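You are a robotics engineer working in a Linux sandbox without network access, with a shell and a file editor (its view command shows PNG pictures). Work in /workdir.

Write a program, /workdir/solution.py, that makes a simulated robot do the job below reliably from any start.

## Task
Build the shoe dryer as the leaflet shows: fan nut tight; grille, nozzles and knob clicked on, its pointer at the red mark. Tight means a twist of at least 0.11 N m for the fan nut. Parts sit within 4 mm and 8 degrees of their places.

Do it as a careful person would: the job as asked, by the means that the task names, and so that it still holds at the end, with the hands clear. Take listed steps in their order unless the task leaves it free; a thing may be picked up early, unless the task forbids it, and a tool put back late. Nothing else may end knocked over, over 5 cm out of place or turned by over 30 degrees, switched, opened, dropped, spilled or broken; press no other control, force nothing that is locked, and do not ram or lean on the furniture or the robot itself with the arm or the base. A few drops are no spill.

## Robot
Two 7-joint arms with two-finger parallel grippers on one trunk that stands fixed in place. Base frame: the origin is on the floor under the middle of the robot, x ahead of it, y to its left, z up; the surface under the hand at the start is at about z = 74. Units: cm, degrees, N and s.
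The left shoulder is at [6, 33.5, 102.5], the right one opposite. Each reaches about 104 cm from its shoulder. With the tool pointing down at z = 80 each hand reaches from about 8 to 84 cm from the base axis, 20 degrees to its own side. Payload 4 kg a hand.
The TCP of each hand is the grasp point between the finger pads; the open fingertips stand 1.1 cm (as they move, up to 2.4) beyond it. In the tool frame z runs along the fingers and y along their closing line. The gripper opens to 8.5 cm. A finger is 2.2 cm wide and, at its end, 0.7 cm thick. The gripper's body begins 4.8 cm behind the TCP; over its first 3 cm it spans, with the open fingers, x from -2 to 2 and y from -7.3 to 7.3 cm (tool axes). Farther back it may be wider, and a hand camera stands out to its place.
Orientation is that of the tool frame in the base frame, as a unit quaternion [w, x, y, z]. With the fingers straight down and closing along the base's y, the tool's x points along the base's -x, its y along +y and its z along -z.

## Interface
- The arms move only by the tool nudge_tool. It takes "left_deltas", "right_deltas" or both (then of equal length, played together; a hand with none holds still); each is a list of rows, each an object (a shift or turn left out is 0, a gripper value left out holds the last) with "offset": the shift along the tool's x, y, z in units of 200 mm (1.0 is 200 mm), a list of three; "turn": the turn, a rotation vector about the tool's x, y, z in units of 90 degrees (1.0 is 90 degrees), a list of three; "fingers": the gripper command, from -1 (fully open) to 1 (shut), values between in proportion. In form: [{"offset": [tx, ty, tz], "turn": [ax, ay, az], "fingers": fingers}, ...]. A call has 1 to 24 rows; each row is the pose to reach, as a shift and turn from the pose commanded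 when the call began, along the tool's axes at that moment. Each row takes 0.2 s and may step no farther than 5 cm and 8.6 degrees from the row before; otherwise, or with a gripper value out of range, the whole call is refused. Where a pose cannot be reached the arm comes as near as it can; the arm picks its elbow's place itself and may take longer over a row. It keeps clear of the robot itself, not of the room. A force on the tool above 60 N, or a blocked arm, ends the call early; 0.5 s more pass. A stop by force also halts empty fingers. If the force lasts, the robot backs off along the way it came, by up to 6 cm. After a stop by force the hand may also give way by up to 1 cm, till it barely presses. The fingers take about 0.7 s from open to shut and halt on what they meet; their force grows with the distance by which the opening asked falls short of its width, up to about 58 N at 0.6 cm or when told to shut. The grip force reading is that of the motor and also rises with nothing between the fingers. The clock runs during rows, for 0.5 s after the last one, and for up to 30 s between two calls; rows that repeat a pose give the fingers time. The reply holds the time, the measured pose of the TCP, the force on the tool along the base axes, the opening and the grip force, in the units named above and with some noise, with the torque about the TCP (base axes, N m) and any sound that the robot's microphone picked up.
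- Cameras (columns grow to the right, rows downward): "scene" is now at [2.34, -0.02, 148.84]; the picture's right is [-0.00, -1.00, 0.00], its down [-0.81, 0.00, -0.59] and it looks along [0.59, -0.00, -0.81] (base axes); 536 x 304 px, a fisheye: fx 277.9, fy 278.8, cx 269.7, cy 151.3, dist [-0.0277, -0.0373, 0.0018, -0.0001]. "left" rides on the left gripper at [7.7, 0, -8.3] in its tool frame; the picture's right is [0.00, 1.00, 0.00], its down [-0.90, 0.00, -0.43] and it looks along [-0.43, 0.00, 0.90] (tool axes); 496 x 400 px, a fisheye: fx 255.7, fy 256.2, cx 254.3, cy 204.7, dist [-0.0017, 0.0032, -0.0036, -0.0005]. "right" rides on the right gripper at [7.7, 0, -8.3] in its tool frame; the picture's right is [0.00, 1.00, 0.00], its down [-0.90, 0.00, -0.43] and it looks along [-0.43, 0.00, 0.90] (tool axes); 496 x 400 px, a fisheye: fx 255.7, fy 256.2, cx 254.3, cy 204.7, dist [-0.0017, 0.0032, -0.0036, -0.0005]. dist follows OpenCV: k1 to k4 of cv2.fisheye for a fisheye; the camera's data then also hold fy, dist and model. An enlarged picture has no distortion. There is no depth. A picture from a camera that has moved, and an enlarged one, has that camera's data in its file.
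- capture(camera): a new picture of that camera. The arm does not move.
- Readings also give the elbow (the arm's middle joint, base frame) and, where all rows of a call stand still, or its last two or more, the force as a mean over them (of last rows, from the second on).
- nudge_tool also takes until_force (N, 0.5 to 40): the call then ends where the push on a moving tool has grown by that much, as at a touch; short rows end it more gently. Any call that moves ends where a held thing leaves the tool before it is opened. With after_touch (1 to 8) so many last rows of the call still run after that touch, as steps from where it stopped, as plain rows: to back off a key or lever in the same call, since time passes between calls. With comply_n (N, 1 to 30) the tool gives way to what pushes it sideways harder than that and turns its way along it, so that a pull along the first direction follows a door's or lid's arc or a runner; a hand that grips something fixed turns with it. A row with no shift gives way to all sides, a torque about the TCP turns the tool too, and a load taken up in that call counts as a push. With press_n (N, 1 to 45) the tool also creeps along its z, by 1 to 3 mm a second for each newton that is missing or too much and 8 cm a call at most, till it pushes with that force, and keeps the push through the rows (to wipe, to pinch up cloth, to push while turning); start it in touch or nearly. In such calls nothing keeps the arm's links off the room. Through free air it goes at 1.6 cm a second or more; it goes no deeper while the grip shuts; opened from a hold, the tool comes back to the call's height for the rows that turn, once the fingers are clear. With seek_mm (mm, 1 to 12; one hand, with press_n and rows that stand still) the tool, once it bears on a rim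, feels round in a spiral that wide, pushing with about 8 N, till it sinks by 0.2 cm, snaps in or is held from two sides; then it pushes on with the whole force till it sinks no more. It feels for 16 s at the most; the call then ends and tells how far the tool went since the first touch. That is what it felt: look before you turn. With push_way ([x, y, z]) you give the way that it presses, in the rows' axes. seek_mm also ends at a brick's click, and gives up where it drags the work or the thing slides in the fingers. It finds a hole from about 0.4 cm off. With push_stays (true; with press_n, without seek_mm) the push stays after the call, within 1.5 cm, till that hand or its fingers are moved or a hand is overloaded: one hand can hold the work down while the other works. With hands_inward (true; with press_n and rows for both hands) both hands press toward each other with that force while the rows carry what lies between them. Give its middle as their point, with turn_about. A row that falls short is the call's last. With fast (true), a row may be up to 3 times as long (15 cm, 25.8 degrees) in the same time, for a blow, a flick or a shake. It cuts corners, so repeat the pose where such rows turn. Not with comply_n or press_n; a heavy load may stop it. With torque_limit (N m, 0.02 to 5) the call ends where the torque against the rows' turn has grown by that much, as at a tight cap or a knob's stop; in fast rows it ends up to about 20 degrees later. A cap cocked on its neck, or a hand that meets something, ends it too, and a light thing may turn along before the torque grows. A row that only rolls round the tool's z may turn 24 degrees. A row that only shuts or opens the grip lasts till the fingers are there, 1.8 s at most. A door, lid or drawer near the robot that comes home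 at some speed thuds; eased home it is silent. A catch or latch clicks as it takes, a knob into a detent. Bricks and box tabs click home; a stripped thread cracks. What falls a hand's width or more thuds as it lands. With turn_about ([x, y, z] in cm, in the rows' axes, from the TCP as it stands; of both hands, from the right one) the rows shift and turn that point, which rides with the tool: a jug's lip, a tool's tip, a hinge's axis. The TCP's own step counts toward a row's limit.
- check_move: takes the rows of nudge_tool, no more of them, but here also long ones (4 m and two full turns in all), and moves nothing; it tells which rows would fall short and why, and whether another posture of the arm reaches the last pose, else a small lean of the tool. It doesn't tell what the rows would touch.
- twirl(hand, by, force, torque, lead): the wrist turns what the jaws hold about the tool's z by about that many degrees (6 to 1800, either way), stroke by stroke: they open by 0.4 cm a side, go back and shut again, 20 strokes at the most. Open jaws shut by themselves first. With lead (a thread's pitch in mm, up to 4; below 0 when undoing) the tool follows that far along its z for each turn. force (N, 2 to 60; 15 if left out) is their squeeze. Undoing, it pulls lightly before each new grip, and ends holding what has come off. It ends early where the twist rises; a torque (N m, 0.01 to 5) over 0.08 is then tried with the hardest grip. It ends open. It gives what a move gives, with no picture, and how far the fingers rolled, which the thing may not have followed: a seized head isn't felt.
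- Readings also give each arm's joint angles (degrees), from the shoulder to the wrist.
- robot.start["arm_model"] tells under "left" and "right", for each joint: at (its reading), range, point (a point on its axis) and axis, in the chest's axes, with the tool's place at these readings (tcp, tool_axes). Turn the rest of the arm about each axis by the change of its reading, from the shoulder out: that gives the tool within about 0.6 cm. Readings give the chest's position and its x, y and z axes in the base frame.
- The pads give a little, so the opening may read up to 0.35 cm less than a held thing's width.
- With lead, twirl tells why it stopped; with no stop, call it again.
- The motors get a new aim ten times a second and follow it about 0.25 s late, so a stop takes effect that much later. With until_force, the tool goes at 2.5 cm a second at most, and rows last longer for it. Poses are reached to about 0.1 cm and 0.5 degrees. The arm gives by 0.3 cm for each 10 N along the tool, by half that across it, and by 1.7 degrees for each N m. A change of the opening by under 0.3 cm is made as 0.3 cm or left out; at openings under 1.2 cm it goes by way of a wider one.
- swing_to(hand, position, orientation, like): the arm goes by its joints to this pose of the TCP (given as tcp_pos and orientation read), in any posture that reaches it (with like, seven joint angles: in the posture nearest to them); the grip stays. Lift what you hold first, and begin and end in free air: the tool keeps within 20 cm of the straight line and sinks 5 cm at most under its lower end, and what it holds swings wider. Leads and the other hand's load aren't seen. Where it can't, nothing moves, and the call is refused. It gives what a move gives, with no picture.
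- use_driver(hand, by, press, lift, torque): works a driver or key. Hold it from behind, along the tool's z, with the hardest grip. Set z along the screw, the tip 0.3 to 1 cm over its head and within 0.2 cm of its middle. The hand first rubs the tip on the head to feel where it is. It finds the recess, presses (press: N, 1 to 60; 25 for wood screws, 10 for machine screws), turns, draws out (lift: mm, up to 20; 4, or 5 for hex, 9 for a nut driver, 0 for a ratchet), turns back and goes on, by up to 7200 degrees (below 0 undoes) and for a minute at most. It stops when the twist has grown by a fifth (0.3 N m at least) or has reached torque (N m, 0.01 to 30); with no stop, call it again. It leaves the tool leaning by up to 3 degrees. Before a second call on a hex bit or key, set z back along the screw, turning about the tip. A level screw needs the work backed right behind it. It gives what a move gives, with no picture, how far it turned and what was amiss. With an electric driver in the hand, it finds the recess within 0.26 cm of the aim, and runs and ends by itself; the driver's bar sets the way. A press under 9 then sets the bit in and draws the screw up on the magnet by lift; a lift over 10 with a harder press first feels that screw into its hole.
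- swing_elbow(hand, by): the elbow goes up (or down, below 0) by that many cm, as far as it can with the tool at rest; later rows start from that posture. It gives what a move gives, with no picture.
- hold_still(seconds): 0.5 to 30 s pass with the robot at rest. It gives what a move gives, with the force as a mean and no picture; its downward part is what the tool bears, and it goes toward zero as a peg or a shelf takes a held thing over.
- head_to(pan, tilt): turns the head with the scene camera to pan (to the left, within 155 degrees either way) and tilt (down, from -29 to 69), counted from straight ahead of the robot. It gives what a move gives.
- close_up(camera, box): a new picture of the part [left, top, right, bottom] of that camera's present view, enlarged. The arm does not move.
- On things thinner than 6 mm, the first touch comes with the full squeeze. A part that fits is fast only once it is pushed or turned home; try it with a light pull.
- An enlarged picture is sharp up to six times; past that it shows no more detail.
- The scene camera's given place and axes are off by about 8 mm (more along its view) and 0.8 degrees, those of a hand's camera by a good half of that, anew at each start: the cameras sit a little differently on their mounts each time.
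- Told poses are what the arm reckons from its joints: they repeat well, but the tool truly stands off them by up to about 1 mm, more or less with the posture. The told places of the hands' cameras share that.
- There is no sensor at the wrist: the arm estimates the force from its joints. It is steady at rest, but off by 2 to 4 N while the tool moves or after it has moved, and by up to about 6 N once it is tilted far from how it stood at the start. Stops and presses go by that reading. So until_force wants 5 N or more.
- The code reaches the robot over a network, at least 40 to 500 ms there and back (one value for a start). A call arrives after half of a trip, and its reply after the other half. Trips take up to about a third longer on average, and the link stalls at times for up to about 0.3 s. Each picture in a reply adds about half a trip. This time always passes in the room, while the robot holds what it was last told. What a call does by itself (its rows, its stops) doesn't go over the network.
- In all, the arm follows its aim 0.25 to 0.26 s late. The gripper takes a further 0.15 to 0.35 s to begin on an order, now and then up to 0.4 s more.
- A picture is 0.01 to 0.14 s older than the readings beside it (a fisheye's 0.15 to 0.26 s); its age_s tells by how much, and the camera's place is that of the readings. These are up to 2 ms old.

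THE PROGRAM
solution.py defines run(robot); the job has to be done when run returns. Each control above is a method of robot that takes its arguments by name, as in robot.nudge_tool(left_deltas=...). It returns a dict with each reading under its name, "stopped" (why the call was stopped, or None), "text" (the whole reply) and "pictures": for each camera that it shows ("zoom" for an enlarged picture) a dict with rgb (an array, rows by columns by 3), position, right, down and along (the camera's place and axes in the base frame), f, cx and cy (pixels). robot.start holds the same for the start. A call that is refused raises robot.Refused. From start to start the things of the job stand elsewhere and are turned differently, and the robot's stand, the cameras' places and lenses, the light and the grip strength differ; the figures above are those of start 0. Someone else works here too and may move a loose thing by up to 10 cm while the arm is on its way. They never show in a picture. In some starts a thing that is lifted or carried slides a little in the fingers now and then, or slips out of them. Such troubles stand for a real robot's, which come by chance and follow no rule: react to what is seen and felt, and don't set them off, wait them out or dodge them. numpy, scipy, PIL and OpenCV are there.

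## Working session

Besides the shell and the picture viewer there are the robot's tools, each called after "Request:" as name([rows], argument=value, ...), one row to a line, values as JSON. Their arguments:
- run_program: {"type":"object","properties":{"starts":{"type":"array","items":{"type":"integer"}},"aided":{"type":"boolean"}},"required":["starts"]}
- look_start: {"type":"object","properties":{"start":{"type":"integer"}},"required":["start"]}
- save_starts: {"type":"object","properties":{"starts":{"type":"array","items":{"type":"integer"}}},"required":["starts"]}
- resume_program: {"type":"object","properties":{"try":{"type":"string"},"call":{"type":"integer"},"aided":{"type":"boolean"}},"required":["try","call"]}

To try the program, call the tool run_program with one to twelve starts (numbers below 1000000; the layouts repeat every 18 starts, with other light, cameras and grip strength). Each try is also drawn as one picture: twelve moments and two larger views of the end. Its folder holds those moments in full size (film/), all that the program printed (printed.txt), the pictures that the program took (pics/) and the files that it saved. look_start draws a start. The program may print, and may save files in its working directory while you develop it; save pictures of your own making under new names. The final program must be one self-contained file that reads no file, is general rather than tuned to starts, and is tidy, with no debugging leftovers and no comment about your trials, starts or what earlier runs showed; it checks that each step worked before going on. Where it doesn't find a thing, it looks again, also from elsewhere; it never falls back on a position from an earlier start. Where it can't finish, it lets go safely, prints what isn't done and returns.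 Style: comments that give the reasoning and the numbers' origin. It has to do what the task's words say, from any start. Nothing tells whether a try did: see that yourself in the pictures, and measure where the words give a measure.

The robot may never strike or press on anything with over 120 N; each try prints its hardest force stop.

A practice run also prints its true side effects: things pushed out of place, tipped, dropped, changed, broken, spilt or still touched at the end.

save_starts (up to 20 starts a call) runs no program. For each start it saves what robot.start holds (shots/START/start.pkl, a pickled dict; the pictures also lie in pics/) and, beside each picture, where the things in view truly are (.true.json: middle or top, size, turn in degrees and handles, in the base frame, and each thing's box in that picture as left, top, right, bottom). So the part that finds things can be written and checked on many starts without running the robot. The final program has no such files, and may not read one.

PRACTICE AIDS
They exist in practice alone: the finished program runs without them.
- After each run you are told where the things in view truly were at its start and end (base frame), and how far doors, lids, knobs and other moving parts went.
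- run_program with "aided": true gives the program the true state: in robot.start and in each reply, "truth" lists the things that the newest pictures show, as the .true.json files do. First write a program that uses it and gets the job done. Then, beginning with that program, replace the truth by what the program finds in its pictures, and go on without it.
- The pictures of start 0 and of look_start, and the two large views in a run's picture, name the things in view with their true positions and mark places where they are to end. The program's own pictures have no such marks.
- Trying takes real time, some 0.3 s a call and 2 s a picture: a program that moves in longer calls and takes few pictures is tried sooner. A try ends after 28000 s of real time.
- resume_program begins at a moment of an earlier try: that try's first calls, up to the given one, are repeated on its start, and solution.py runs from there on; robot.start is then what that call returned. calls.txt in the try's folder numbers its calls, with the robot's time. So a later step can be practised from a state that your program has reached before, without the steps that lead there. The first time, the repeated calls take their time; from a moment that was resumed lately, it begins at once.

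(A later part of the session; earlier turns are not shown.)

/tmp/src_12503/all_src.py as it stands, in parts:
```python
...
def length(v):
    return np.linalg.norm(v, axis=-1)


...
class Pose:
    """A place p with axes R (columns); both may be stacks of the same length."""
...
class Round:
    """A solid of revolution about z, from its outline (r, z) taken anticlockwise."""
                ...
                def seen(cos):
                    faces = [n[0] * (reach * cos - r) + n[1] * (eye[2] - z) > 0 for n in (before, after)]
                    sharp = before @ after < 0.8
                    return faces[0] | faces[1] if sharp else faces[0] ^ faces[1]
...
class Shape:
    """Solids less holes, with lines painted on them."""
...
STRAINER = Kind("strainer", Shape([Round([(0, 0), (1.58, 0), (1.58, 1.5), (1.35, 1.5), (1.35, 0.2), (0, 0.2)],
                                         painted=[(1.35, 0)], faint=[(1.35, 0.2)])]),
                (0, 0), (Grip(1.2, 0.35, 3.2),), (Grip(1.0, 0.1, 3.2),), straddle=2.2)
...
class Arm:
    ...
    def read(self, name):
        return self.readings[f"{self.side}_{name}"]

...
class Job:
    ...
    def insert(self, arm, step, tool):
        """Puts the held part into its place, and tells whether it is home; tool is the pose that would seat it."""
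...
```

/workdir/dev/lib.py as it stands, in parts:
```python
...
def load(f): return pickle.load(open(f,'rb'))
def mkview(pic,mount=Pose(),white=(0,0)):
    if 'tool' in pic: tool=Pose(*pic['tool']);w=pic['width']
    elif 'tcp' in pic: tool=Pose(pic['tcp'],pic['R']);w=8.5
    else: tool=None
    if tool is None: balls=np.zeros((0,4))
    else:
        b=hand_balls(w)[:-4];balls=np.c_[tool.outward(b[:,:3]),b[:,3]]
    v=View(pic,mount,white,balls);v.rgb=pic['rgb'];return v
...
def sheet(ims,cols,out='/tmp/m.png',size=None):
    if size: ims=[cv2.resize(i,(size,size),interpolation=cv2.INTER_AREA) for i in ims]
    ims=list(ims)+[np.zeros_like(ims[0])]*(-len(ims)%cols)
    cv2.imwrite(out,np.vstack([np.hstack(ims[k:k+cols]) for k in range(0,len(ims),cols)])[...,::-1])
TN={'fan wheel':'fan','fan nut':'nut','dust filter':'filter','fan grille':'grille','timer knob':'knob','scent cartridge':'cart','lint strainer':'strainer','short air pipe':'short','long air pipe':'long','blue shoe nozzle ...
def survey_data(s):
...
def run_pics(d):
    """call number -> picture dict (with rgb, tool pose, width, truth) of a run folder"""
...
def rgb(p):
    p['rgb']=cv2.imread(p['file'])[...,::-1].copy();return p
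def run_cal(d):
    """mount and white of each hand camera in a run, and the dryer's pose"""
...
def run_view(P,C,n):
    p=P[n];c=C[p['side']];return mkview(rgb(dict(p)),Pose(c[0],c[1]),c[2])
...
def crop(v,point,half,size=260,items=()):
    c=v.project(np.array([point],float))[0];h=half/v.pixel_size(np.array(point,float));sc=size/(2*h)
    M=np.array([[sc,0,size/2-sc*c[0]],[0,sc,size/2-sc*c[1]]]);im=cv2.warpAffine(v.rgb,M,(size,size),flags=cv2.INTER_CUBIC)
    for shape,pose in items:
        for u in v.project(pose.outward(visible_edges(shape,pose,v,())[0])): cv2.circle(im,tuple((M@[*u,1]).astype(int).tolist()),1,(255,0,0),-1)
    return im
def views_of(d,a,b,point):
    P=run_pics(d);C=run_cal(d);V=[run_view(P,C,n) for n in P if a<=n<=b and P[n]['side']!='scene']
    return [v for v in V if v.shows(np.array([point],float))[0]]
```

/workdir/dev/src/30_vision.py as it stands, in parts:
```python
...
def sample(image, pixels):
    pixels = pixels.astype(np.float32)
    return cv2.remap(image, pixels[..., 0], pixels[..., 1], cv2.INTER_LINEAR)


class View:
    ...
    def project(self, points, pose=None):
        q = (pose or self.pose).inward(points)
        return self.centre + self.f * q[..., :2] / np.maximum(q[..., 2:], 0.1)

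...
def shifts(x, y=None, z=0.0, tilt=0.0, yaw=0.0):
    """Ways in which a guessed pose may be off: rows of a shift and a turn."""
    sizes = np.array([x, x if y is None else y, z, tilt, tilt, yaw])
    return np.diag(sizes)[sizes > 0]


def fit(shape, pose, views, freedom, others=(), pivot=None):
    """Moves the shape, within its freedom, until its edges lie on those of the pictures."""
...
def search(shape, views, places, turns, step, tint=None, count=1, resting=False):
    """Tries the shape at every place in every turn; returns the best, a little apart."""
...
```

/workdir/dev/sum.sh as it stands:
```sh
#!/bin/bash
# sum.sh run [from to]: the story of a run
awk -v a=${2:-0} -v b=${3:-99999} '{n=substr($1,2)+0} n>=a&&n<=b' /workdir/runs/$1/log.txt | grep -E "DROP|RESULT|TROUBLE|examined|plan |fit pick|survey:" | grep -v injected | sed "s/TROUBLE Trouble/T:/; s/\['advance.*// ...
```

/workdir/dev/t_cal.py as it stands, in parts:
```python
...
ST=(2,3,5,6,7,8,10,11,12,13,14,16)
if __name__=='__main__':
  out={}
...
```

```bash
cd /workdir; dev/sum.sh 019_start1008 0 99999 150 | awk '!(/\|/ && $1==last){print} {last=$1}' | head -80; grep -l "torque_limit" runs/*/log.txt | head -20
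```

```text
[44 94s] survey: missing [] odd []
[47 plan right tilt 0 1.7 from [54.6,-31.1,74.8] ptilt 0 to [59.0,-6.9,80.9] | filter score 0.88 err[-0.06,0.08,-0.08] truetilt 0
[62 150s] RESULT 2 filter ok
[65 plan right tilt 0 2.3 from [64.4,-46.6,74.8] ptilt 0 to [59.0,-7.0,81.7] | grille score 0.86 err[-0.07,0.09,-0.08] truetilt 0
[82 186s] RESULT 3 grille ok
[85 plan right tilt 0 0.6 from [46.8,-44.5,74.8] ptilt 0 to [49.2,-7.0,80.4] | 0.77 err[-0.02,0.0,-0.1] truetilt 0 dyaw -2
[92 206s] DROP knob ([45.6,-39.3,75.9],0,[74.9,77.0]) easy
[95 plan right tilt 0 0.6 from [45.6,-39.3,74.8] ptilt 0 to [49.2,-7.0,80.4] | 0.76 err[-0.03,-0.02,-0.09] truetilt 0 dyaw -1
[102 226s] DROP knob ([47.3,-11.0,81.4],0,[80.4,82.4]) HARD
[135 290s]  examined [47.3,-11.0,81.6] score 1.00 tilt 0 err[-0.03,0.04,0.19] truetilt 0 dyaw 1
[135 290s] survey: missing [] odd [('knob',[47.3,-11.0,81.6],0,'err[-0.03,0.04,0.19] truetilt 0 dyaw 1')]
[138 plan right tilt 0 1.5 from [47.3,-11.0,80.6] ptilt 0 to [49.2,-6.9,80.4] | 0.76 err[-0.02,0.05,0.17] truetilt 0 dyaw -2
[168 342s] RESULT 4 knob ok
[171 plan right tilt 0 0.3 from [41.7,-28.0,74.8] ptilt 0 to [68.7,-6.9,77.7] | 0.96 err[-0.09,0.09,-0.11] truetilt 0 dyaw -0
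[178 362s] DROP cartridge ([42.5,-30.2,77.4],90,[74.9,79.9]) HARD
[212 448s]  examined [42.5,-30.1,77.5] score 0.78 tilt 90 err[0.0,0.1,0.13] truetilt 90 dyaw 61
[212 448s] survey: missing [] odd [('cartridge',[42.5,-30.1,77.5],90,'err[0.0,0.1,0.13] truetilt 90 dyaw 61')]
[215 plan right tilt 45 -4.9 from [43.9,-28.0,77.3] ptilt 90 to [59.5,-46.9,74.8] | 0.91 err[0.23,0.41,-0.05] truetilt 90 dyaw 60
[229 plan right tilt 10 0.9 from [59.5,-46.9,74.3] ptilt 0 to [68.7,-6.9,77.7] | 0.76 err[-0.18,0.09,-0.65] truetilt 0 dyaw 180
[256 529s] RESULT 5 cartridge ok
[259 plan right tilt 0 -0.2 from [47.4,14.1,74.8] ptilt 0 to [67.4,-17.7,81.3] | strainer score 0.83 err[-0.03,-0.01,-0.07] truetilt 0
[266 549s] DROP strainer ([53.3,13.9,75.6],0,[74.9,76.4]) easy
[269 plan right tilt 10 -0.5 from [47.8,21.0,74.8] ptilt 0 to [67.4,-17.7,81.3] | strainer score 0.87 err[-0.02,0.01,-0.07] truetilt 0
[276 569s] DROP strainer ([55.7,9.4,76.5],90,[74.9,78.1]) HARD
[310 642s]  examined [55.6,9.4,76.4] score 0.57 tilt 86 err[-0.13,0.0,-0.07] truetilt 90
[318 666s]  examined [78.3,-26.1,76.1] score 0.48 tilt 72 err[22.59,-35.48,-0.36] truetilt 90
[325 715s]  examined [79.8,-38.1,76.0] score 0.45 tilt 79 err[24.07,-47.54,-0.51] truetilt 90
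[325 715s] survey: missing ['strainer'] odd []
[354 801s]  examined [55.6,9.4,76.5] score 0.67 tilt 89 err[-0.07,0.02,-0.01] truetilt 90
[354 801s] survey: missing [] odd [('strainer',[55.6,9.4,76.5],89,'err[-0.07,0.02,-0.01] truetilt 90')]
[358 plan right tilt 19 -1.4 from [47.5,28.0,74.8] ptilt 0 to [67.5,-17.7,81.3] | strainer score 0.89 err[0.02,0.06,-0.07] truetilt 0
[363 825s] T: a part slipped out of the fingers 
[399 902s]  examined [55.6,9.4,76.5] score 0.68 tilt 90 err[-0.06,0.02,0.03] truetilt 90
[399 902s] survey: missing [] odd [('strainer',[55.6,9.4,76.5],90,'err[-0.06,0.02,0.03] truetilt 90')]
[403 plan right tilt 19 -1.3 from [47.3,28.1,74.8] ptilt 0 to [67.5,-17.7,81.3] | strainer score 0.89 err[-0.02,0.06,-0.07] truetilt 0
[408 927s] T: a part slipped out of the fingers 
[443 1004s]  examined [55.6,9.4,76.5] score 0.66 tilt 90 err[-0.07,0.01,0.03] truetilt 90
[443 1004s] survey: missing [] odd [('strainer',[55.6,9.4,76.5],90,'err[-0.07,0.01,0.03] truetilt 90')]
[447 plan right tilt 10 -1.1 from [47.7,25.8,74.8] ptilt 0 to [67.5,-17.7,81.3] | strainer score 0.89 err[-0.03,0.07,-0.07] truetilt 0
[459 1043s] RESULT 6 strainer ok
[463 plan left tilt 10 -1.1 from [47.5,35.1,74.8] ptilt 0 to [67.4,3.9,81.3] | strainer score 0.87 err[-0.09,0.06,-0.07] truetilt 0
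[470 1069s] DROP strainer ([66.0,18.4,76.5],52,[74.4,78.7]) HARD
[503 1140s]  examined [55.6,9.4,76.5] score 0.63 tilt 91 err[-0.07,0.02,-0.01] truetilt 90
[503 1140s] survey: missing [] odd [('strainer',[55.6,9.4,76.5],91,'err[-0.07,0.02,-0.01] truetilt 90')]
[506 plan left tilt 10 -2.2 from [53.2,14.0,74.8] ptilt 0 to [67.5,3.9,81.3] | strainer score 0.92 err[-0.1,0.01,-0.07] truetilt 0
[517 1168s] RESULT 7 strainer ok
[520 plan left tilt 90 -2.7 from [54.9,9.1,76.4] ptilt 91 to [39.9,-3.8,76.4] | strainer score 0.68 err[-0.03,-0.06,-0.13] truetilt 90
[525 1192s] T: the fingers did not get the strainer 
[561 1276s]  examined [55.8,10.3,76.6] score 0.64 tilt 90 err[-0.03,0.06,0.1] truetilt 90
[561 1276s] survey: missing [] odd [('strainer',[55.8,10.3,76.6],90,'err[-0.03,0.06,0.1] truetilt 90')]
[564 plan left tilt 90 -1.4 from [56.5,10.2,76.4] ptilt 90 to [40.2,-4.0,76.4] | strainer score 0.80 err[-0.01,0.18,-0.14] truetilt 90
[581 1329s]  examined [40.1,-5.3,76.5] score 0.62 tilt 90 err[0.0,0.08,0.01] truetilt 90
[584 plan right tilt 90 0.7 from [39.5,-5.7,76.4] ptilt 90 to [39.6,18.9,76.4] | strainer score 0.62 err[-0.07,0.03,-0.15] truetilt 90
[602 1380s]  examined [40.1,19.8,76.5] score 0.62 tilt 90 err[-0.01,0.11,0.01] truetilt 90
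[605 plan left tilt 45 -6.9 from [40.5,20.5,76.4] ptilt 90 to [39.5,2.6,74.8] | strainer score 0.85 err[0.12,0.34,-0.08] truetilt 90
[609 1398s] T: a part slipped out of the fingers ['set_down','carry','move','follow','_nudge2','nudge']
[609 1398s] T: a part slipped out of the fingers 
[612 1404s] T: the left arm was held up ['survey','overview','travel','go']
[646 1478s]  examined [65.8,18.5,76.6] score 0.75 tilt 48 err[-0.06,0.02,0.06] truetilt 48
[653 1496s]  examined [39.9,19.5,76.5] score 0.60 tilt 90 err[-0.09,0.02,0.05] truetilt 90
[653 1496s] survey: missing [] odd [('strainer',[65.8,18.5,76.6],48,'err[-0.06,0.02,0.06] truetilt 48'),('strainer',[39.9,19.5,76.5],90,'err[-0.09,0.0
[656 plan left tilt 45 -6.9 from [40.3,20.2,76.4] ptilt 90 to [39.5,2.6,74.8] | strainer score 0.86 err[0.08,0.24,-0.01] truetilt 90
[667 1530s] RESULT 8 strainer FAILED
[686 1560s] survey: missing [] odd []
[689 plan right tilt 0 0.1 from [39.6,2.4,74.8] ptilt 0 to [50.5,3.9,81.3] | strainer score 0.85 err[-0.01,-0.02,-0.05] truetilt 0
[696 1585s] DROP strainer ([41.4,2.8,75.6],0,[74.9,76.4]) easy
[699 plan right tilt 0 -0.0 from [41.4,2.8,74.8] ptilt 0 to [50.5,3.9,81.3] | strainer score 0.89 err[-0.11,0.02,-0.08] truetilt 0
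[706 1604s] DROP strainer ([42.5,3.3,75.6],0,[74.9,76.4]) easy
[709 plan right tilt 0 -0.1 from [42.5,3.3,74.8] ptilt 0 to [50.5,3.9,81.3] | strainer score 0.90 err[-0.1,-0.02,-0.08] truetilt 0
[716 1623s] DROP strainer ([43.0,3.5,75.6],0,[74.9,76.4]) easy
[719 plan right tilt 0 -0.3 from [43.0,3.5,74.8] ptilt 0 to [50.5,3.9,81.3] | strainer score 0.90 err[-0.07,0.02,-0.08] truetilt 0
[726 1642s] DROP strainer ([45.5,3.7,76.4],90,[74.5,78.4]) HARD
[762 1727s]  examined [79.8,-37.4,75.5] score 0.47 tilt 80 err[12.17,-19.71,-3.15] truetilt 0
(3 false) [783 1819s] survey: missing ['strainer'] odd []
(1 false) [817 1922s]  examined [79.8,-38.0,75.6] score 0.46 tilt 80 err[12.24,-20.25,-2.99] truetilt 0
[824 1971s]  examined [81.0,-39.7,76.5] score 0.54 tilt 106 err[13.4,-21.99,-2.06] truetilt 0
[824 1971s] survey: missing ['strainer'] odd []
[828 plan left tilt 0 2.4 from [67.5,21.2,74.8] ptilt 0 to [45.5,32.1,74.8] | pipe score 0.75 err[-0.18,0.01,-0.13] truetilt 0
[841 plan left tilt 0 -1.2 from [65.9,18.6,74.8] ptilt 0 to [50.5,3.9,81.3] | strainer score 0.51 err[-0.24,0.12,-0.47] truetilt 13
[841 2014s] T: the strainer is not as it was seen 
runs/019_start1006/log.txt
runs/019_start1007/log.txt
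```

```bash
cd /workdir; cat > dev/t_slips.py <<'E'
import sys,glob,pickle,re
import numpy as np
for d in sorted(glob.glob('runs/01[5-9]_*')):
    try: st,rec=pickle.load(open(d+'/rec.pkl','rb'))
    except Exception as e: continue
    log=open(d+'/log.txt').read().split('\n')
    n=0;R=[]
    for name,kw,r in rec:
        if isinstance(r,str): continue
        R.append((name,kw,r))
    for n,(name,kw,r) in enumerate(R,1):
        if 'left the tool' in r['text']:
            side='left' if 'left_deltas' in kw else 'right'
            plan=[l for l in log if ' plan ' in l and int(l[1:].split()[0])<=n][-1]
            fitl=[l for l in log if 'fit pick' in l and int(l[1:].split()[0])<=n][-1]
            g=[l for l in log if 'gripped' in l and int(l[1:].split()[0])<=n][-1];gn=int(g[1:].split()[0])
            p0=np.array(R[gn-1][2][side+'_tcp_pos']);p1=np.array(r[side+'_tcp_pos'])
            print(d[5:],n,re.search(r'fit pick (.*?) score',fitl)[1],re.search(r'plan (.*?) merit',plan)[1],re.search(r'ptilt \d+',plan)[0],'calls since grip',n-gn,'w',[R[k-1][2][side+'_grip_width'] for k in range(gn,n+1)],'F',R[gn-1][2][side+'_grasp_force'],'moved',np.round(p1-p0,1),re.search(r'row \d+',r['text'])[0] if 'row' in r['text'] else '',len(kw[side+'_deltas']))
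E
python3 dev/t_slips.py
```

```text
016_start7 229 strainer right tilt 0 ptilt 0 calls since grip 2 w [3.08, 3.08, 0.0] F 47.1 moved [ 0.6 -1.1  8.3] row 4 21
017_start3 286 strainer left tilt 0 ptilt 0 calls since grip 2 w [3.19, 3.19, 0.0] F 46.7 moved [ 0.2 -0.5  8. ] row 3 13
017_start5 250 strainer right tilt 10 ptilt 0 calls since grip 2 w [3.19, 3.19, 0.0] F 51.2 moved [  6.6 -12.6   9.2] row 9 21
017_start7 146 knob right tilt 0 ptilt 0 calls since grip 2 w [2.97, 2.97, 0.0] F 46.8 moved [ 0.7 21.1  8.5] row 19 21Traceback (most recent call last):
  File "/workdir/dev/t_slips.py", line 18, in <module>
    print(d[5:],n,re.search(r'fit pick (.*?) score',fitl)[1],re.search(r'plan (.*?) merit',plan)[1],re.search(r'ptilt \d+',plan)[0],'calls since grip',n-gn,'w',[R[k-1][2][side+'_grip_width'] for k in range(gn,n+1)],'F',R[gn-1][2][side+'_grasp_force'],'moved',np.round(p1-p0,1),re.search(r'row \d+',r['text'])[0] if 'row' in r['text'] else '',len(kw[side+'_deltas']))
                                                                                                                                                                 ~~~~~~~~~^^^^^^^^^^^^^^^^^^^^
KeyError: 'right_grip_width'
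```

```bash
cd /workdir; sed -i "s/\[R\[k-1\]\[2\]\[side+'_grip_width'\] for k in range(gn,n+1)\]/[R[k-1][2].get(side+'_grip_width') for k in range(gn,n+1)]/" dev/t_slips.py; python3 dev/t_slips.py
```

```text
016_start7 229 strainer right tilt 0 ptilt 0 calls since grip 2 w [3.08, 3.08, 0.0] F 47.1 moved [ 0.6 -1.1  8.3] row 4 21
017_start3 286 strainer left tilt 0 ptilt 0 calls since grip 2 w [3.19, 3.19, 0.0] F 46.7 moved [ 0.2 -0.5  8. ] row 3 13
017_start5 250 strainer right tilt 10 ptilt 0 calls since grip 2 w [3.19, 3.19, 0.0] F 51.2 moved [  6.6 -12.6   9.2] row 9 21
017_start7 146 knob right tilt 0 ptilt 0 calls since grip 2 w [2.97, 2.97, 0.0] F 46.8 moved [ 0.7 21.1  8.5] row 19 21
017_start8 85 fan wheel right tilt 0 ptilt 0 calls since grip 27 w [2.11, 2.11, 2.11, None, 2.11, 2.11, 2.07, 2.07, 2.03, 2.03, 3.2, 3.24, None, 1.36, 1.36, 1.36, 1.36, 1.36, 1.36, 1.36, 1.36, 1.4, 1.13, 1.13, 1.13, 1.13, 1.13, 1.36] F 46.4 moved [-7.4 23.6  3. ] row 2 2
019_start1002 195 knob right tilt 45 ptilt 85 calls since grip 2 w [3.0, 3.0, 0.0] F 45.2 moved [-2.7  0.1  8.1] row 4 20
019_start1004 405 strainer left tilt 0 ptilt 0 calls since grip 2 w [3.09, 3.09, 0.0] F 52.1 moved [ 3.6 -4.4  8.3] row 6 18
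019_start1004 605 strainer right tilt 135 ptilt 178 calls since grip 2 w [3.13, 3.13, 0.0] F 51.3 moved [  2.  -14.5   9.5] row 10 21
019_start1004 968 strainer left tilt 45 ptilt 68 calls since grip 2 w [3.09, 3.09, 0.0] F 51.6 moved [-14.9  19.3   8. ] row 15 21
019_start1006 252 knob left tilt 0 ptilt 0 calls since grip 2 w [2.96, 2.96, 0.0] F 59.4 moved [-0.3 -0.5  5.3] row 11 20
019_start1006 370 knob left tilt 0 ptilt 0 calls since grip 2 w [2.96, 2.96, 0.0] F 59.5 moved [-0.1 -0.3  4.9] row 5 16
019_start1006 424 knob right tilt 0 ptilt 0 calls since grip 2 w [3.0, 3.0, 0.0] F 59.8 moved [0.2 0.2 7.4] row 13 14
019_start1006 794 strainer right tilt 45 ptilt 89 calls since grip 2 w [3.08, 3.08, 0.0] F 59.5 moved [ 27.5 -18.3   5.4] row 21 21
019_start1007 319 cartridge right tilt 45 ptilt 90 calls since grip 3 w [4.99, 4.99, 4.99, 3.23] F 56.9 moved [-26.8  -8.9  10.6] row 5 15
019_start1008 363 strainer right tilt 19 ptilt 0 calls since grip 2 w [3.08, 3.08, 0.0] F 52.0 moved [ 0.3 -0.8  7.9] row 3 21
019_start1008 408 strainer right tilt 19 ptilt 0 calls since grip 2 w [3.08, 3.08, 0.0] F 52.6 moved [ 2.6 -6.   8.4] row 6 21
019_start1008 609 strainer left tilt 45 ptilt 90 calls since grip 1 w [3.13, 0.0] F 52.2 moved [0.  0.  2.4] row 3 3
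019_start1008 612 strainer left tilt 45 ptilt 90 calls since grip 4 w [3.13, 0.0, 0.0, 0.0, 0.0] F 52.2 moved [-0.   0.  10.1] row 2 18
```

```bash
cd /workdir; python3 - <<'E'
import glob,re,collections
import numpy as np
D=collections.defaultdict(list)
for d in sorted(glob.glob('runs/01[5-9]_*')):
    try: L=open(d+'/log.txt').read().split('\n')
    except: continue
    for l in L:
        m=re.search(r'fit see_load (.*?) score (\S+) .* moved (\[.*?\]) (\[.*?\])',l)
        if m:
            v=np.array(eval(m[3]));D[m[1]].append(v[2])
            if np.linalg.norm(v)>0.3: print(d[5:],l[:170])
for k,v in D.items(): print(k,len(v),np.round(np.median(v),2))
E
```

```text
015_start17 [66 163s]   fit see_load fan wheel score 0.57 shown 1.00 n 485 moved [0.03, -0.41, 0.35] [-5.4, 0.0, -0.0] err[0.06, 0.39, -0.05] truetilt 6
015_start17 [105 237s]   fit see_load fan wheel score 0.57 shown 1.00 n 503 moved [0.01, 0.18, -0.32] [-3.3, -0.0, 0.0] err[0.05, 0.46, -0.15] truetilt 5
015_start17 [118 262s]   fit see_load fan wheel score 0.58 shown 0.99 n 483 moved [0.02, -0.29, 0.19] [-4.5, -0.0, -0.0] err[0.07, 0.54, -0.13] truetilt 6
015_start17 [131 286s]   fit see_load fan wheel score 0.66 shown 0.99 n 479 moved [-0.01, -0.63, 0.36] [-5.5, 0.0, 0.0] err[-0.03, 0.24, -0.02] truetilt 6
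016_start7 [282 713s]   fit see_load strainer score 0.75 shown 1.00 n 146 moved [-0.11, -0.1, 0.43] [-0.1, 0.1, 0.0] err[0.01, -0.07, -0.1] truetilt 1
017_start11 [424 964s]   fit see_load orange nozzle score 0.88 shown 0.96 n 123 moved [0.05, -0.31, -0.11] [-2.7, 0.0, -0.0] 
017_start13 [393 961s]   fit see_load blue nozzle score 0.70 shown 1.00 n 140 moved [0.17, -0.05, -0.31] [-0.4, -1.5, -0.0] err[0.05, -0.02, 0.12] truetilt 0
017_start17 [177 555s]   fit see_load cartridge score 0.91 shown 1.00 n 150 moved [-0.13, 0.05, -0.44] [-0.0, 0.7, 0.0] err[-0.19, 0.05, 0.01] truetilt 1 dyaw 0
018_start1 [463 1240s]   fit see_load orange nozzle score 0.68 shown 0.98 n 131 moved [0.02, 0.01, 0.35] [0.3, 0.1, 0.0] 
018_start1 [485 1288s]   fit see_load long pipe score 0.74 shown 0.88 n 224 moved [-0.42, 0.77, 0.01] [4.5, 2.6, 0.0] err[-0.08, 0.16, 0.11] truetilt 5
018_start2 [692 2068s]   fit see_load strainer score 0.54 shown 1.00 n 254 moved [-0.31, 0.09, 0.47] [2.6, 9.5, 0.1] err[-0.13, -0.0, -0.16] truetilt 41
019_start1003 [367 875s]   fit see_load cartridge score 0.90 shown 0.97 n 178 moved [-0.01, 0.08, -0.29] [0.0, 0.9, 0.0] err[0.02, 0.02, 0.03] truetilt 0 dyaw -0
019_start1006 [310 621s]   fit see_load knob score 0.52 shown 1.00 n 631 moved [-0.22, 0.14, -0.25] [1.8, 2.2, -5.0] err[0.2, -0.15, 0.48] truetilt 10 dyaw 4
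019_start1007 [368 804s]   fit see_load cartridge score 0.93 shown 1.00 n 316 moved [0.01, -0.5, -0.55] [0.1, -0.0, -0.0] err[0.06, -0.09, 0.04] truetilt 3 dyaw 180
019_start1007 [715 1601s]   fit see_load strainer score 0.73 shown 1.00 n 622 moved [-0.23, -0.36, -0.11] [-0.1, 0.1, 0.0] err[-0.12, -0.29, -0.09] truetilt 2
019_start1008 [222 474s]   fit see_load cartridge score 0.80 shown 0.99 n 295 moved [0.04, 0.12, -0.39] [0.5, -0.3, -0.0] err[0.1, 0.08, -0.76] truetilt 1 dyaw -180
019_start1008 [236 503s]   fit see_load cartridge score 0.89 shown 1.00 n 202 moved [-0.01, 0.03, 0.46] [0.0, -0.3, -0.0] err[-0.11, 0.02, -0.13] truetilt 0 dyaw -180
fan wheel 101 -0.02
fan nut 20 -0.04
filter 20 -0.01
grille 20 -0.02
knob 25 -0.03
cartridge 31 -0.07
strainer 96 -0.06
long pipe 29 -0.05
short pipe 26 -0.08
blue nozzle 25 0.1
orange nozzle 24 0.1
```

```bash
cd /workdir; cat > dev/t_str.py <<'E'
import sys,re;sys.path.insert(0,'/workdir/dev')
from lib import *
def strainer_views(d):
    """(call, why, view list, truth) for picks and examinations of real strainers"""
    P=run_pics(d);C=run_cal(d);seen=set()
    for l in open(d+'/log.txt'):
        n=int(l[1:].split()[0]) if l[0]=='[' else 0
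        m=re.search(r'fit pick strainer',l)
        if m and n not in seen:
            seen.add(n);plan=last;ns=[n]
            pt=np.array(eval(re.search(r'from (\[.*?\])',plan)[1]));why='pick'
        elif ' examined ' in l and ex[0]=='strainer':
            ns=[k for k in P if ex[1]<k<=n];pt=np.array(eval(re.search(r'examined (\[.*?\])',l)[1]));why='exam'
        else:
            if ' plan ' in l: last=l
            m=re.search(r' examine (.*?) \[',l)
            if m: ex=(m[1],n)
            continue
        T=[t for k in ns for t in P[k]['truth'] or [] if t['name']=='lint strainer' and length(np.array(t['centre'])-pt)<1.5]
        yield n,why,ns,pt,(T[-1] if T else None),l
if __name__=='__main__':
    ims=[]
    for s in (1002,1004,1007):
        d=f'runs/019_start{s}';P=run_pics(d);C=run_cal(d);cnt=Counter()
        for n,why,ns,pt,t,l in strainer_views(d):
            if not t or 10<t['tilt']<170: continue
            key=(why,t['tilt']>90,t['centre'][2]>78)
            cnt[key]+=1
            if cnt[key]>1: continue
            for k in ns[:2]:
                im=crop(run_view(P,C,k),t['centre'],2.4,200);cv2.putText(im,f"{s%100} {k} {why} {t['tilt']}",(2,12),0,.45,(255,0,0));ims.append(im)
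    print(len(ims));sheet(ims,7)
E
OMP_NUM_THREADS=1 python3 dev/t_str.py
```

```text
18
```

View /tmp/m.png

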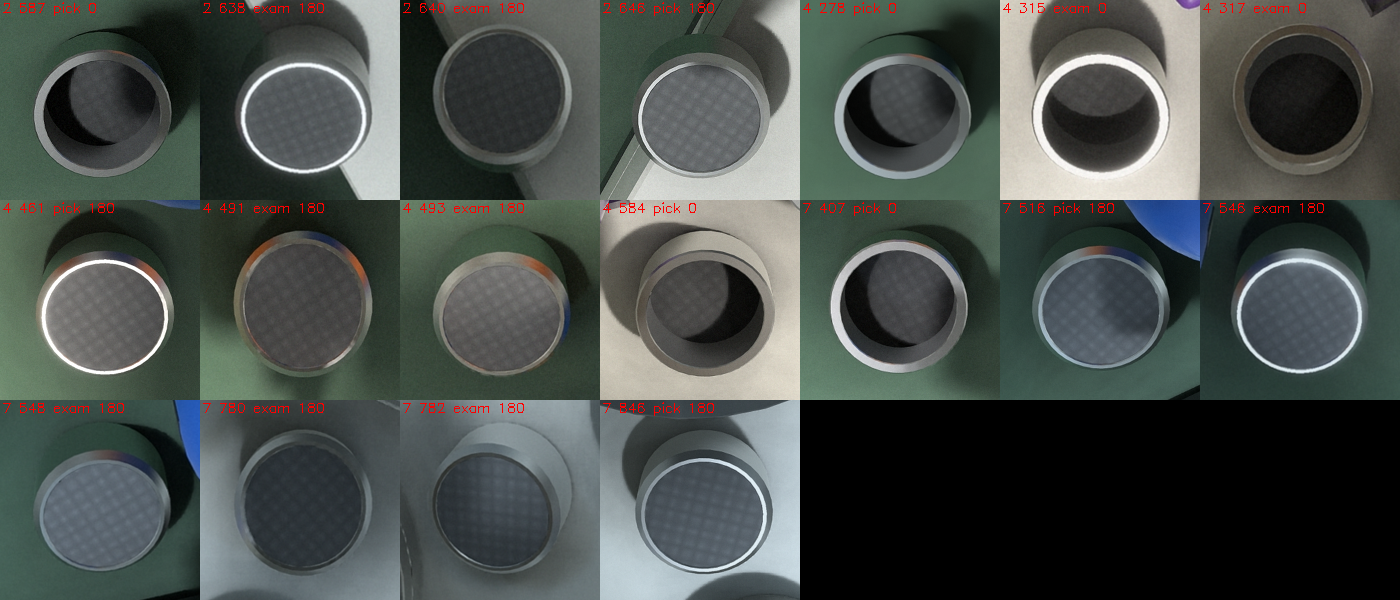

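```bash
cd /workdir; cat > dev/t_str2.py <<'E'
import sys,re;sys.path.insert(0,'/workdir/dev')
from t_str import *
# cache small crops of all strainer views
out=[]
for d in sorted(glob.glob('runs/01[89]_*')):
    if not os.path.exists(d+'/rec.pkl'): continue
    try: P=run_pics(d);C=run_cal(d)
    except Exception as e: print(d,e);continue
    for n,why,ns,pt,t,l in strainer_views(d):
        pics=[]
        for k in ns:
            p=dict(P[k]);p.pop('truth');pics.append((p,C[p['side']]))
        out.append((d,n,why,pics,pt,t,l))
pickle.dump(out,open('dev/str.pkl','wb'))
print(Counter((w,None if t is None else 'up' if t['tilt']<10 else 'down' if t['tilt']>170 else 'side') for d,n,w,p,pt,t,l in out))
E
OMP_NUM_THREADS=1 python3 dev/t_str2.py
```

```text
Counter({('exam', None): 74, ('pick', 'up'): 59, ('exam', 'side'): 37, ('exam', 'down'): 28, ('pick', 'down'): 21, ('pick', 'side'): 13, ('exam', 'up'): 10, ('pick', None): 3})
```

```bash
cd /workdir; cat > dev/t_str3.py <<'E'
import sys,re;sys.path.insert(0,'/workdir/dev')
from lib import *
D=load('dev/str.pkl')
def vs(pics): return [mkview(rgb(dict(p)),Pose(c[0],c[1]),c[2]) for p,c in pics]
M={'old':STRAINER.shape}
for a,b in((1.44,.15),(1.44,.3),(1.42,.22),(1.46,.22)):
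    M[f'{a},{b}']=Shape([Round([(0,0),(a,0),(1.58,b),(1.58,1.5),(1.35,1.5),(1.35,.2),(0,.2)],painted=[(1.33,0)],faint=[(1.35,.2)])])
R=defaultdict(list)
for d,n,why,pics,pt,t,l in D:
    if not t or 10<t['tilt']<170: continue
    down=t['tilt']>90
    if not down and len(R['old',why,False])>=16: continue
    V=vs(pics)
    for k,S in M.items():
        up=Pose(np.array(t['centre'])-[0,0,.68]);ps=[up,up@S.turned_over]
        f=[fit(S,p,V,shifts(.3,z=.1)) for p in ps]
        if down: f=f[::-1]
        R[k,why,down].append([f[0].score,f[1].score,f[0].support-f[1].support])
for k in sorted(R,key=lambda k:(k[1],k[2],k[0])):
    a=np.array(R[k]);print(k,len(a),'right',a[:,0].min().round(2),np.median(a[:,0]).round(2),'wrong',np.median(a[:,1]).round(2),a[:,1].max().round(2),'diff min',(a[:,0]-a[:,1]).min().round(2),'sup min',a[:,2].min().round(0))
E
time OMP_NUM_THREADS=1 python3 dev/t_str3.py
```

```text
('1.42,0.22', 'exam', False) 10 right 0.63 0.76 wrong 0.53 0.55 diff min 0.14 sup min 119.0
('1.44,0.15', 'exam', False) 10 right 0.65 0.79 wrong 0.57 0.62 diff min 0.1 sup min 53.0
('1.44,0.3', 'exam', False) 10 right 0.61 0.73 wrong 0.51 0.53 diff min 0.12 sup min 116.0
('1.46,0.22', 'exam', False) 10 right 0.63 0.76 wrong 0.51 0.55 diff min 0.15 sup min 138.0
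('old', 'exam', False) 10 right 0.63 0.78 wrong 0.77 0.84 diff min -0.04 sup min 33.0
('1.42,0.22', 'exam', True) 28 right 0.58 0.68 wrong 0.59 0.64 diff min 0.07 sup min 72.0
('1.44,0.15', 'exam', True) 28 right 0.55 0.72 wrong 0.59 0.65 diff min 0.07 sup min 106.0
('1.44,0.3', 'exam', True) 28 right 0.56 0.69 wrong 0.56 0.62 diff min 0.1 sup min 83.0
('1.46,0.22', 'exam', True) 28 right 0.55 0.68 wrong 0.59 0.64 diff min 0.08 sup min 61.0
('old', 'exam', True) 28 right 0.51 0.65 wrong 0.57 0.63 diff min 0.05 sup min 11.0
('1.42,0.22', 'pick', False) 16 right 0.73 0.86 wrong 0.54 0.57 diff min 0.27 sup min 137.0
('1.44,0.15', 'pick', False) 16 right 0.73 0.87 wrong 0.58 0.65 diff min 0.22 sup min 88.0
('1.44,0.3', 'pick', False) 16 right 0.72 0.84 wrong 0.49 0.54 diff min 0.26 sup min 139.0
('1.46,0.22', 'pick', False) 16 right 0.73 0.86 wrong 0.53 0.57 diff min 0.24 sup min 122.0
('old', 'pick', False) 16 right 0.73 0.86 wrong 0.85 0.91 diff min -0.03 sup min 40.0
('1.42,0.22', 'pick', True) 21 right 0.67 0.71 wrong 0.67 0.71 diff min -0.03 sup min -12.0
('1.44,0.15', 'pick', True) 21 right 0.74 0.81 wrong 0.66 0.71 diff min 0.05 sup min 65.0
('1.44,0.3', 'pick', True) 21 right 0.67 0.78 wrong 0.65 0.7 diff min -0.01 sup min -15.0
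('1.46,0.22', 'pick', True) 21 right 0.64 0.74 wrong 0.67 0.71 diff min -0.05 sup min -22.0
('old', 'pick', True) 21 right 0.63 0.74 wrong 0.64 0.67 diff min 0.06 sup min 6.0
real	0m45.953s
user	0m42.245s
sys	0m1.819s
```

```bash
cd /workdir; python3 - <<'E'
s=open('dev/t_str3.py').read()
s=s.replace("for a,b in((1.44,.15),(1.44,.3),(1.42,.22),(1.46,.22)):\n    M[f'{a},{b}']","M={}\nfor a,b,c in((1.44,.15,1.35),(1.44,.12,1.33),(1.44,.18,1.33),(1.42,.16,1.33),(1.44,.15,1.31)):\n    M[f'{a},{b},{c}']").replace("(1.33,0)","(c,0)").replace("R['old',why,False]","R['1.44,0.15,1.35',why,False]")
s=s.replace("    V=vs(pics)\n","    V=vs(pics)\n    disc=np.array([[r*np.cos(a),r*np.sin(a),.75] for r in(.3,.6,.9,1.15) for a in np.arange(0,6.28,.15/r)])+t['centre']+[0,0,.07]\n    SP[why,down].append(round(float(np.mean([np.ptp(np.percentile(sample(v.light,v.project(disc)[None])[0],[15,85])) for v in V])),2))\n").replace("R=defaultdict(list)","R=defaultdict(list);SP=defaultdict(list)")
s+="for k in SP: print(k,sorted(SP[k]))\n"
open('dev/t_str4.py','w').write(s)
E
time OMP_NUM_THREADS=1 python3 dev/t_str4.py
```

```text
('1.42,0.16,1.33', 'exam', False) 10 right 0.65 0.78 wrong 0.58 0.61 diff min 0.1 sup min 55.0
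('1.44,0.12,1.33', 'exam', False) 10 right 0.65 0.79 wrong 0.57 0.61 diff min 0.1 sup min 52.0
('1.44,0.15,1.31', 'exam', False) 10 right 0.65 0.79 wrong 0.56 0.62 diff min 0.09 sup min 46.0
('1.44,0.15,1.35', 'exam', False) 10 right 0.65 0.79 wrong 0.57 0.62 diff min 0.1 sup min 53.0
('1.44,0.18,1.33', 'exam', False) 10 right 0.64 0.78 wrong 0.56 0.62 diff min 0.1 sup min 49.0
('1.42,0.16,1.33', 'exam', True) 28 right 0.56 0.7 wrong 0.59 0.65 diff min 0.08 sup min 116.0
('1.44,0.12,1.33', 'exam', True) 28 right 0.54 0.7 wrong 0.59 0.64 diff min 0.07 sup min 104.0
('1.44,0.15,1.31', 'exam', True) 28 right 0.53 0.68 wrong 0.59 0.65 diff min 0.04 sup min 75.0
('1.44,0.15,1.35', 'exam', True) 28 right 0.56 0.73 wrong 0.59 0.65 diff min 0.1 sup min 138.0
('1.44,0.18,1.33', 'exam', True) 28 right 0.56 0.72 wrong 0.59 0.64 diff min 0.07 sup min 108.0
('1.42,0.16,1.33', 'pick', False) 16 right 0.73 0.87 wrong 0.61 0.65 diff min 0.2 sup min 87.0
('1.44,0.12,1.33', 'pick', False) 16 right 0.73 0.87 wrong 0.59 0.66 diff min 0.22 sup min 84.0
('1.44,0.15,1.31', 'pick', False) 16 right 0.73 0.87 wrong 0.57 0.65 diff min 0.21 sup min 88.0
('1.44,0.15,1.35', 'pick', False) 16 right 0.73 0.87 wrong 0.6 0.64 diff min 0.23 sup min 93.0
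('1.44,0.18,1.33', 'pick', False) 16 right 0.73 0.87 wrong 0.58 0.64 diff min 0.22 sup min 86.0
('1.42,0.16,1.33', 'pick', True) 21 right 0.71 0.76 wrong 0.66 0.71 diff min 0.01 sup min 40.0
('1.44,0.12,1.33', 'pick', True) 21 right 0.74 0.8 wrong 0.67 0.71 diff min 0.07 sup min 75.0
('1.44,0.15,1.31', 'pick', True) 21 right 0.71 0.75 wrong 0.66 0.71 diff min 0.04 sup min 57.0
('1.44,0.15,1.35', 'pick', True) 21 right 0.72 0.87 wrong 0.66 0.71 diff min 0.11 sup min 97.0
('1.44,0.18,1.33', 'pick', True) 21 right 0.72 0.82 wrong 0.67 0.71 diff min 0.06 sup min 70.0
('pick', False) [0.62, 0.83, 0.85, 0.87, 0.87, 0.92, 0.92, 0.92, 0.94, 0.95, 0.97, 1.03, 1.05, 1.15, 1.16, 1.16]
('exam', True) [0.06, 0.06, 0.06, 0.06, 0.06, 0.1, 0.11, 0.13, 0.13, 0.14, 0.15, 0.15, 0.15, 0.15, 0.16, 0.16, 0.17, 0.17, 0.2, 0.21, 0.22, 0.23, 0.23, 0.28, 0.29, 0.29, 0.33, 0.41]
('pick', True) [0.06, 0.06, 0.07, 0.07, 0.07, 0.08, 0.08, 0.08, 0.09, 0.09, 0.15, 0.16, 0.17, 0.17, 0.17, 0.17, 0.19, 0.24, 0.24, 0.36, 0.51]
('exam', False) [0.77, 0.78, 0.79, 0.79, 0.8, 0.82, 0.82, 0.83, 0.9, 0.95]
real	0m48.288s
user	0m42.761s
sys	0m1.903s
```

```bash
cd /workdir; cat > dev/t_c1.py <<'E'
import sys,re;sys.path.insert(0,'/workdir/dev')
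from lib import *
ims=[]
for s,a,b,pt in((1008,726,762,(45.5,3.7,76.4)),(1005,0,0,(40.5,-12.8,82.0)),(1002,0,0,(65.2,-36.6,75.2)),(1003,0,0,None)):
    d=f'runs/019_start{s}'
    if not a:
        for l in open(d+'/log.txt'):
            if 'DROP' in l and 'HARD' in l: print(s,l.strip()[:130])
        continue
    for v in views_of(d,a,b,pt)[:7]: ims.append(crop(v,pt,6,200))
sheet(ims,7)
E
OMP_NUM_THREADS=1 python3 dev/t_c1.py; dev/sum.sh 019_start1005 0 99999 150 | awk '!(/\|/ && $1==last){print} {last=$1}' | head -50
```

```text
1005 [95 201s] DROP knob ([40.5, -12.8, 82.0], 73, [80.0, 84.1]) HARD
1005 [543 1622s] DROP cartridge ([40.3, -27.2, 77.4], 90, [74.9, 79.9]) HARD
1005 [601 1748s] DROP strainer ([51.2, 4.2, 82.0], 90, [80.3, 83.7]) HARD
1005 [723 2090s] DROP strainer None HARD
1002 [132 292s] DROP knob ([41.7, -21.1, 75.9], 180, [74.9, 76.9]) HARD
1002 [521 1510s] DROP cartridge ([43.0, -28.7, 77.4], 90, [74.9, 79.9]) HARD
1002 [594 1721s] DROP strainer ([47.8, 12.3, 81.1], 180, [80.4, 81.9]) HARD
1003 [128 287s] DROP knob ([36.5, -27.3, 76.4], 90, [74.6, 78.1]) HARD
1003 [273 616s] DROP cartridge ([26.0, -17.1, 75.9], 103, [74.0, 77.8]) HARD
1003 [396 922s] DROP strainer ([50.0, 6.4, 85.3], 90, [83.6, 87.1]) HARD
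1003 [520 1327s] DROP strainer None HARD
1003 [806 2213s] DROP strainer None HARD
[45 86s] survey: missing [] odd []
[50 plan left tilt 10 0.4 from [28.3,-34.8,74.9] ptilt 0 to [48.9,-2.1,81.0] | filter score 0.87 err[-0.07,-0.12,-0.02] truetilt 0
[64 147s] RESULT 2 filter ok
[68 plan right tilt 0 2.4 from [55.4,-39.6,74.9] ptilt 0 to [48.9,-2.2,81.8] | grille score 0.87 err[-0.11,-0.05,0.05] truetilt 0
[85 182s] RESULT 3 grille ok
[88 plan right tilt 0 0.6 from [39.5,-27.6,74.9] ptilt 0 to [39.1,-2.1,80.5] | 0.85 err[-0.11,-0.1,0.01] truetilt 0 dyaw -2
[95 201s] DROP knob ([40.5,-12.8,82.0],73,[80.0,84.1]) HARD
(1 false) [128 285s] survey: missing ['knob'] odd []
(2 false) [161 401s] survey: missing ['knob'] odd [('strainer',[37.6,39.9,75.2],0,'err[0.06,-0.1,-0.36] truetilt 0')]
[161 401s] T: no knob is to be seen 
(1 false) [195 490s] survey: missing ['knob'] odd [('strainer',[37.6,32.9,75.2],0,'err[0.12,-0.05,-0.4] truetilt 0')]
(1 false) [228 612s]  examined [60.5,-2.9,78.9] score 0.48 tilt 100 err[19.96,9.88,-3.12] truetilt 73 dyaw -116
[228 612s] survey: missing ['knob'] odd [('strainer',[37.5,39.9,75.2],0,'err[0.03,-0.13,-0.37] truetilt 0')]
[228 612s] T: no knob is to be seen 
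(2 false) [269 726s] survey: missing ['knob'] odd [('strainer',[37.5,39.9,75.2],0,'err[0.05,-0.06,-0.4] truetilt 0'),('strainer',[37.5,32.9,75.2],0,'e
(2 false) [302 848s] survey: missing ['knob'] odd [('strainer',[37.6,39.9,75.2],0,'err[0.07,-0.09,-0.37] truetilt 0'),('strainer',[37.5,32.9,75.2],0,'
[302 848s] T: no knob is to be seen 
(1 false) [337 926s] survey: missing ['knob'] odd []
(2 false) [371 1083s] survey: missing ['knob'] odd [('strainer',[37.5,32.9,75.2],0,'err[0.03,-0.08,-0.38] truetilt 0')]
[371 1083s] T: no knob is to be seen 
(2 false) [411 1196s] survey: missing ['knob'] odd [('strainer',[37.6,26.0,75.2],0,'err[0.08,-0.02,-0.38] truetilt 0')]
(2 false) [444 1320s] survey: missing ['knob'] odd []
[444 1320s] T: no knob is to be seen 
[472 1372s] survey: missing ['knob'] odd [('strainer',[37.6,26.0,75.2],0,'err[0.09,0.0,-0.39] truetilt 0'),('strainer',[37.6,40.0,75.2],0,'err[0.05,-0
(2 false) [506 1526s] survey: missing ['knob'] odd [('strainer',[37.5,25.9,75.2],0,'err[0.02,-0.12,-0.39] truetilt 0')]
[506 1526s] T: no knob is to be seen 
[507 1532s] RESULT 4 knob FAILED
(1 false) [533 1600s] survey: missing ['knob'] odd []
[536 plan right tilt 0 1.5 from [38.6,-36.3,74.9] ptilt 0 to [58.6,-2.1,77.8] | 0.96 err[-0.12,-0.08,0.02] truetilt 0 dyaw 1
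[543 1622s] DROP cartridge ([40.3,-27.2,77.4],90,[74.9,79.9]) HARD
(1 false) [569 1689s] survey: missing ['knob'] odd []
[572 plan right tilt 0 1.4 from [40.2,-27.2,74.9] ptilt 0 to [58.7,-2.0,77.8] | 0.96 err[-0.13,-0.09,0.01] truetilt 90 dyaw 30
[591 1727s] RESULT 5 cartridge ok
[594 plan right tilt 0 0.1 from [37.5,18.9,74.9] ptilt 0 to [57.3,-12.8,81.4] | strainer score 0.86 err[-0.13,-0.1,0.04] truetilt 0
[601 1748s] DROP strainer ([51.2,4.2,82.0],90,[80.3,83.7]) HARD
(5 false) [658 1903s] survey: missing ['knob','strainer'] odd []
(2 false) [697 2037s]  examined [52.4,-5.3,82.3] score 0.59 tilt 83 err[1.24,-9.46,0.27] truetilt 90
[697 2037s] survey: missing ['knob','strainer'] odd []
[700 plan right tilt 10 -0.5 from [37.7,25.9,74.9] ptilt 0 to [57.5,-12.8,81.4] | strainer score 0.89 err[-0.11,-0.07,0.06] truetilt 0
[712 2068s] RESULT 6 strainer ok
[716 plan left tilt 0 -0.5 from [37.5,39.9,74.9] ptilt 0 to [57.3,8.8,81.4] | strainer score 0.88 err[-0.03,-0.07,0.03] truetilt 0
[723 2090s] DROP strainer None HARD
(5 false) [788 2265s]  examined [72.7,-36.0,75.2] score 0.53 tilt 85 err[15.17,-23.24,-3.41] truetilt 0
[795 2282s]  examined [51.2,3.8,82.0] score 0.51 tilt 90 err[10.68,16.6,-0.03] truetilt 74 dyaw -45
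[802 2297s]  examined [72.4,-35.8,77.0] score 0.46 tilt 97 err[14.91,-23.04,-1.63] truetilt 0
```

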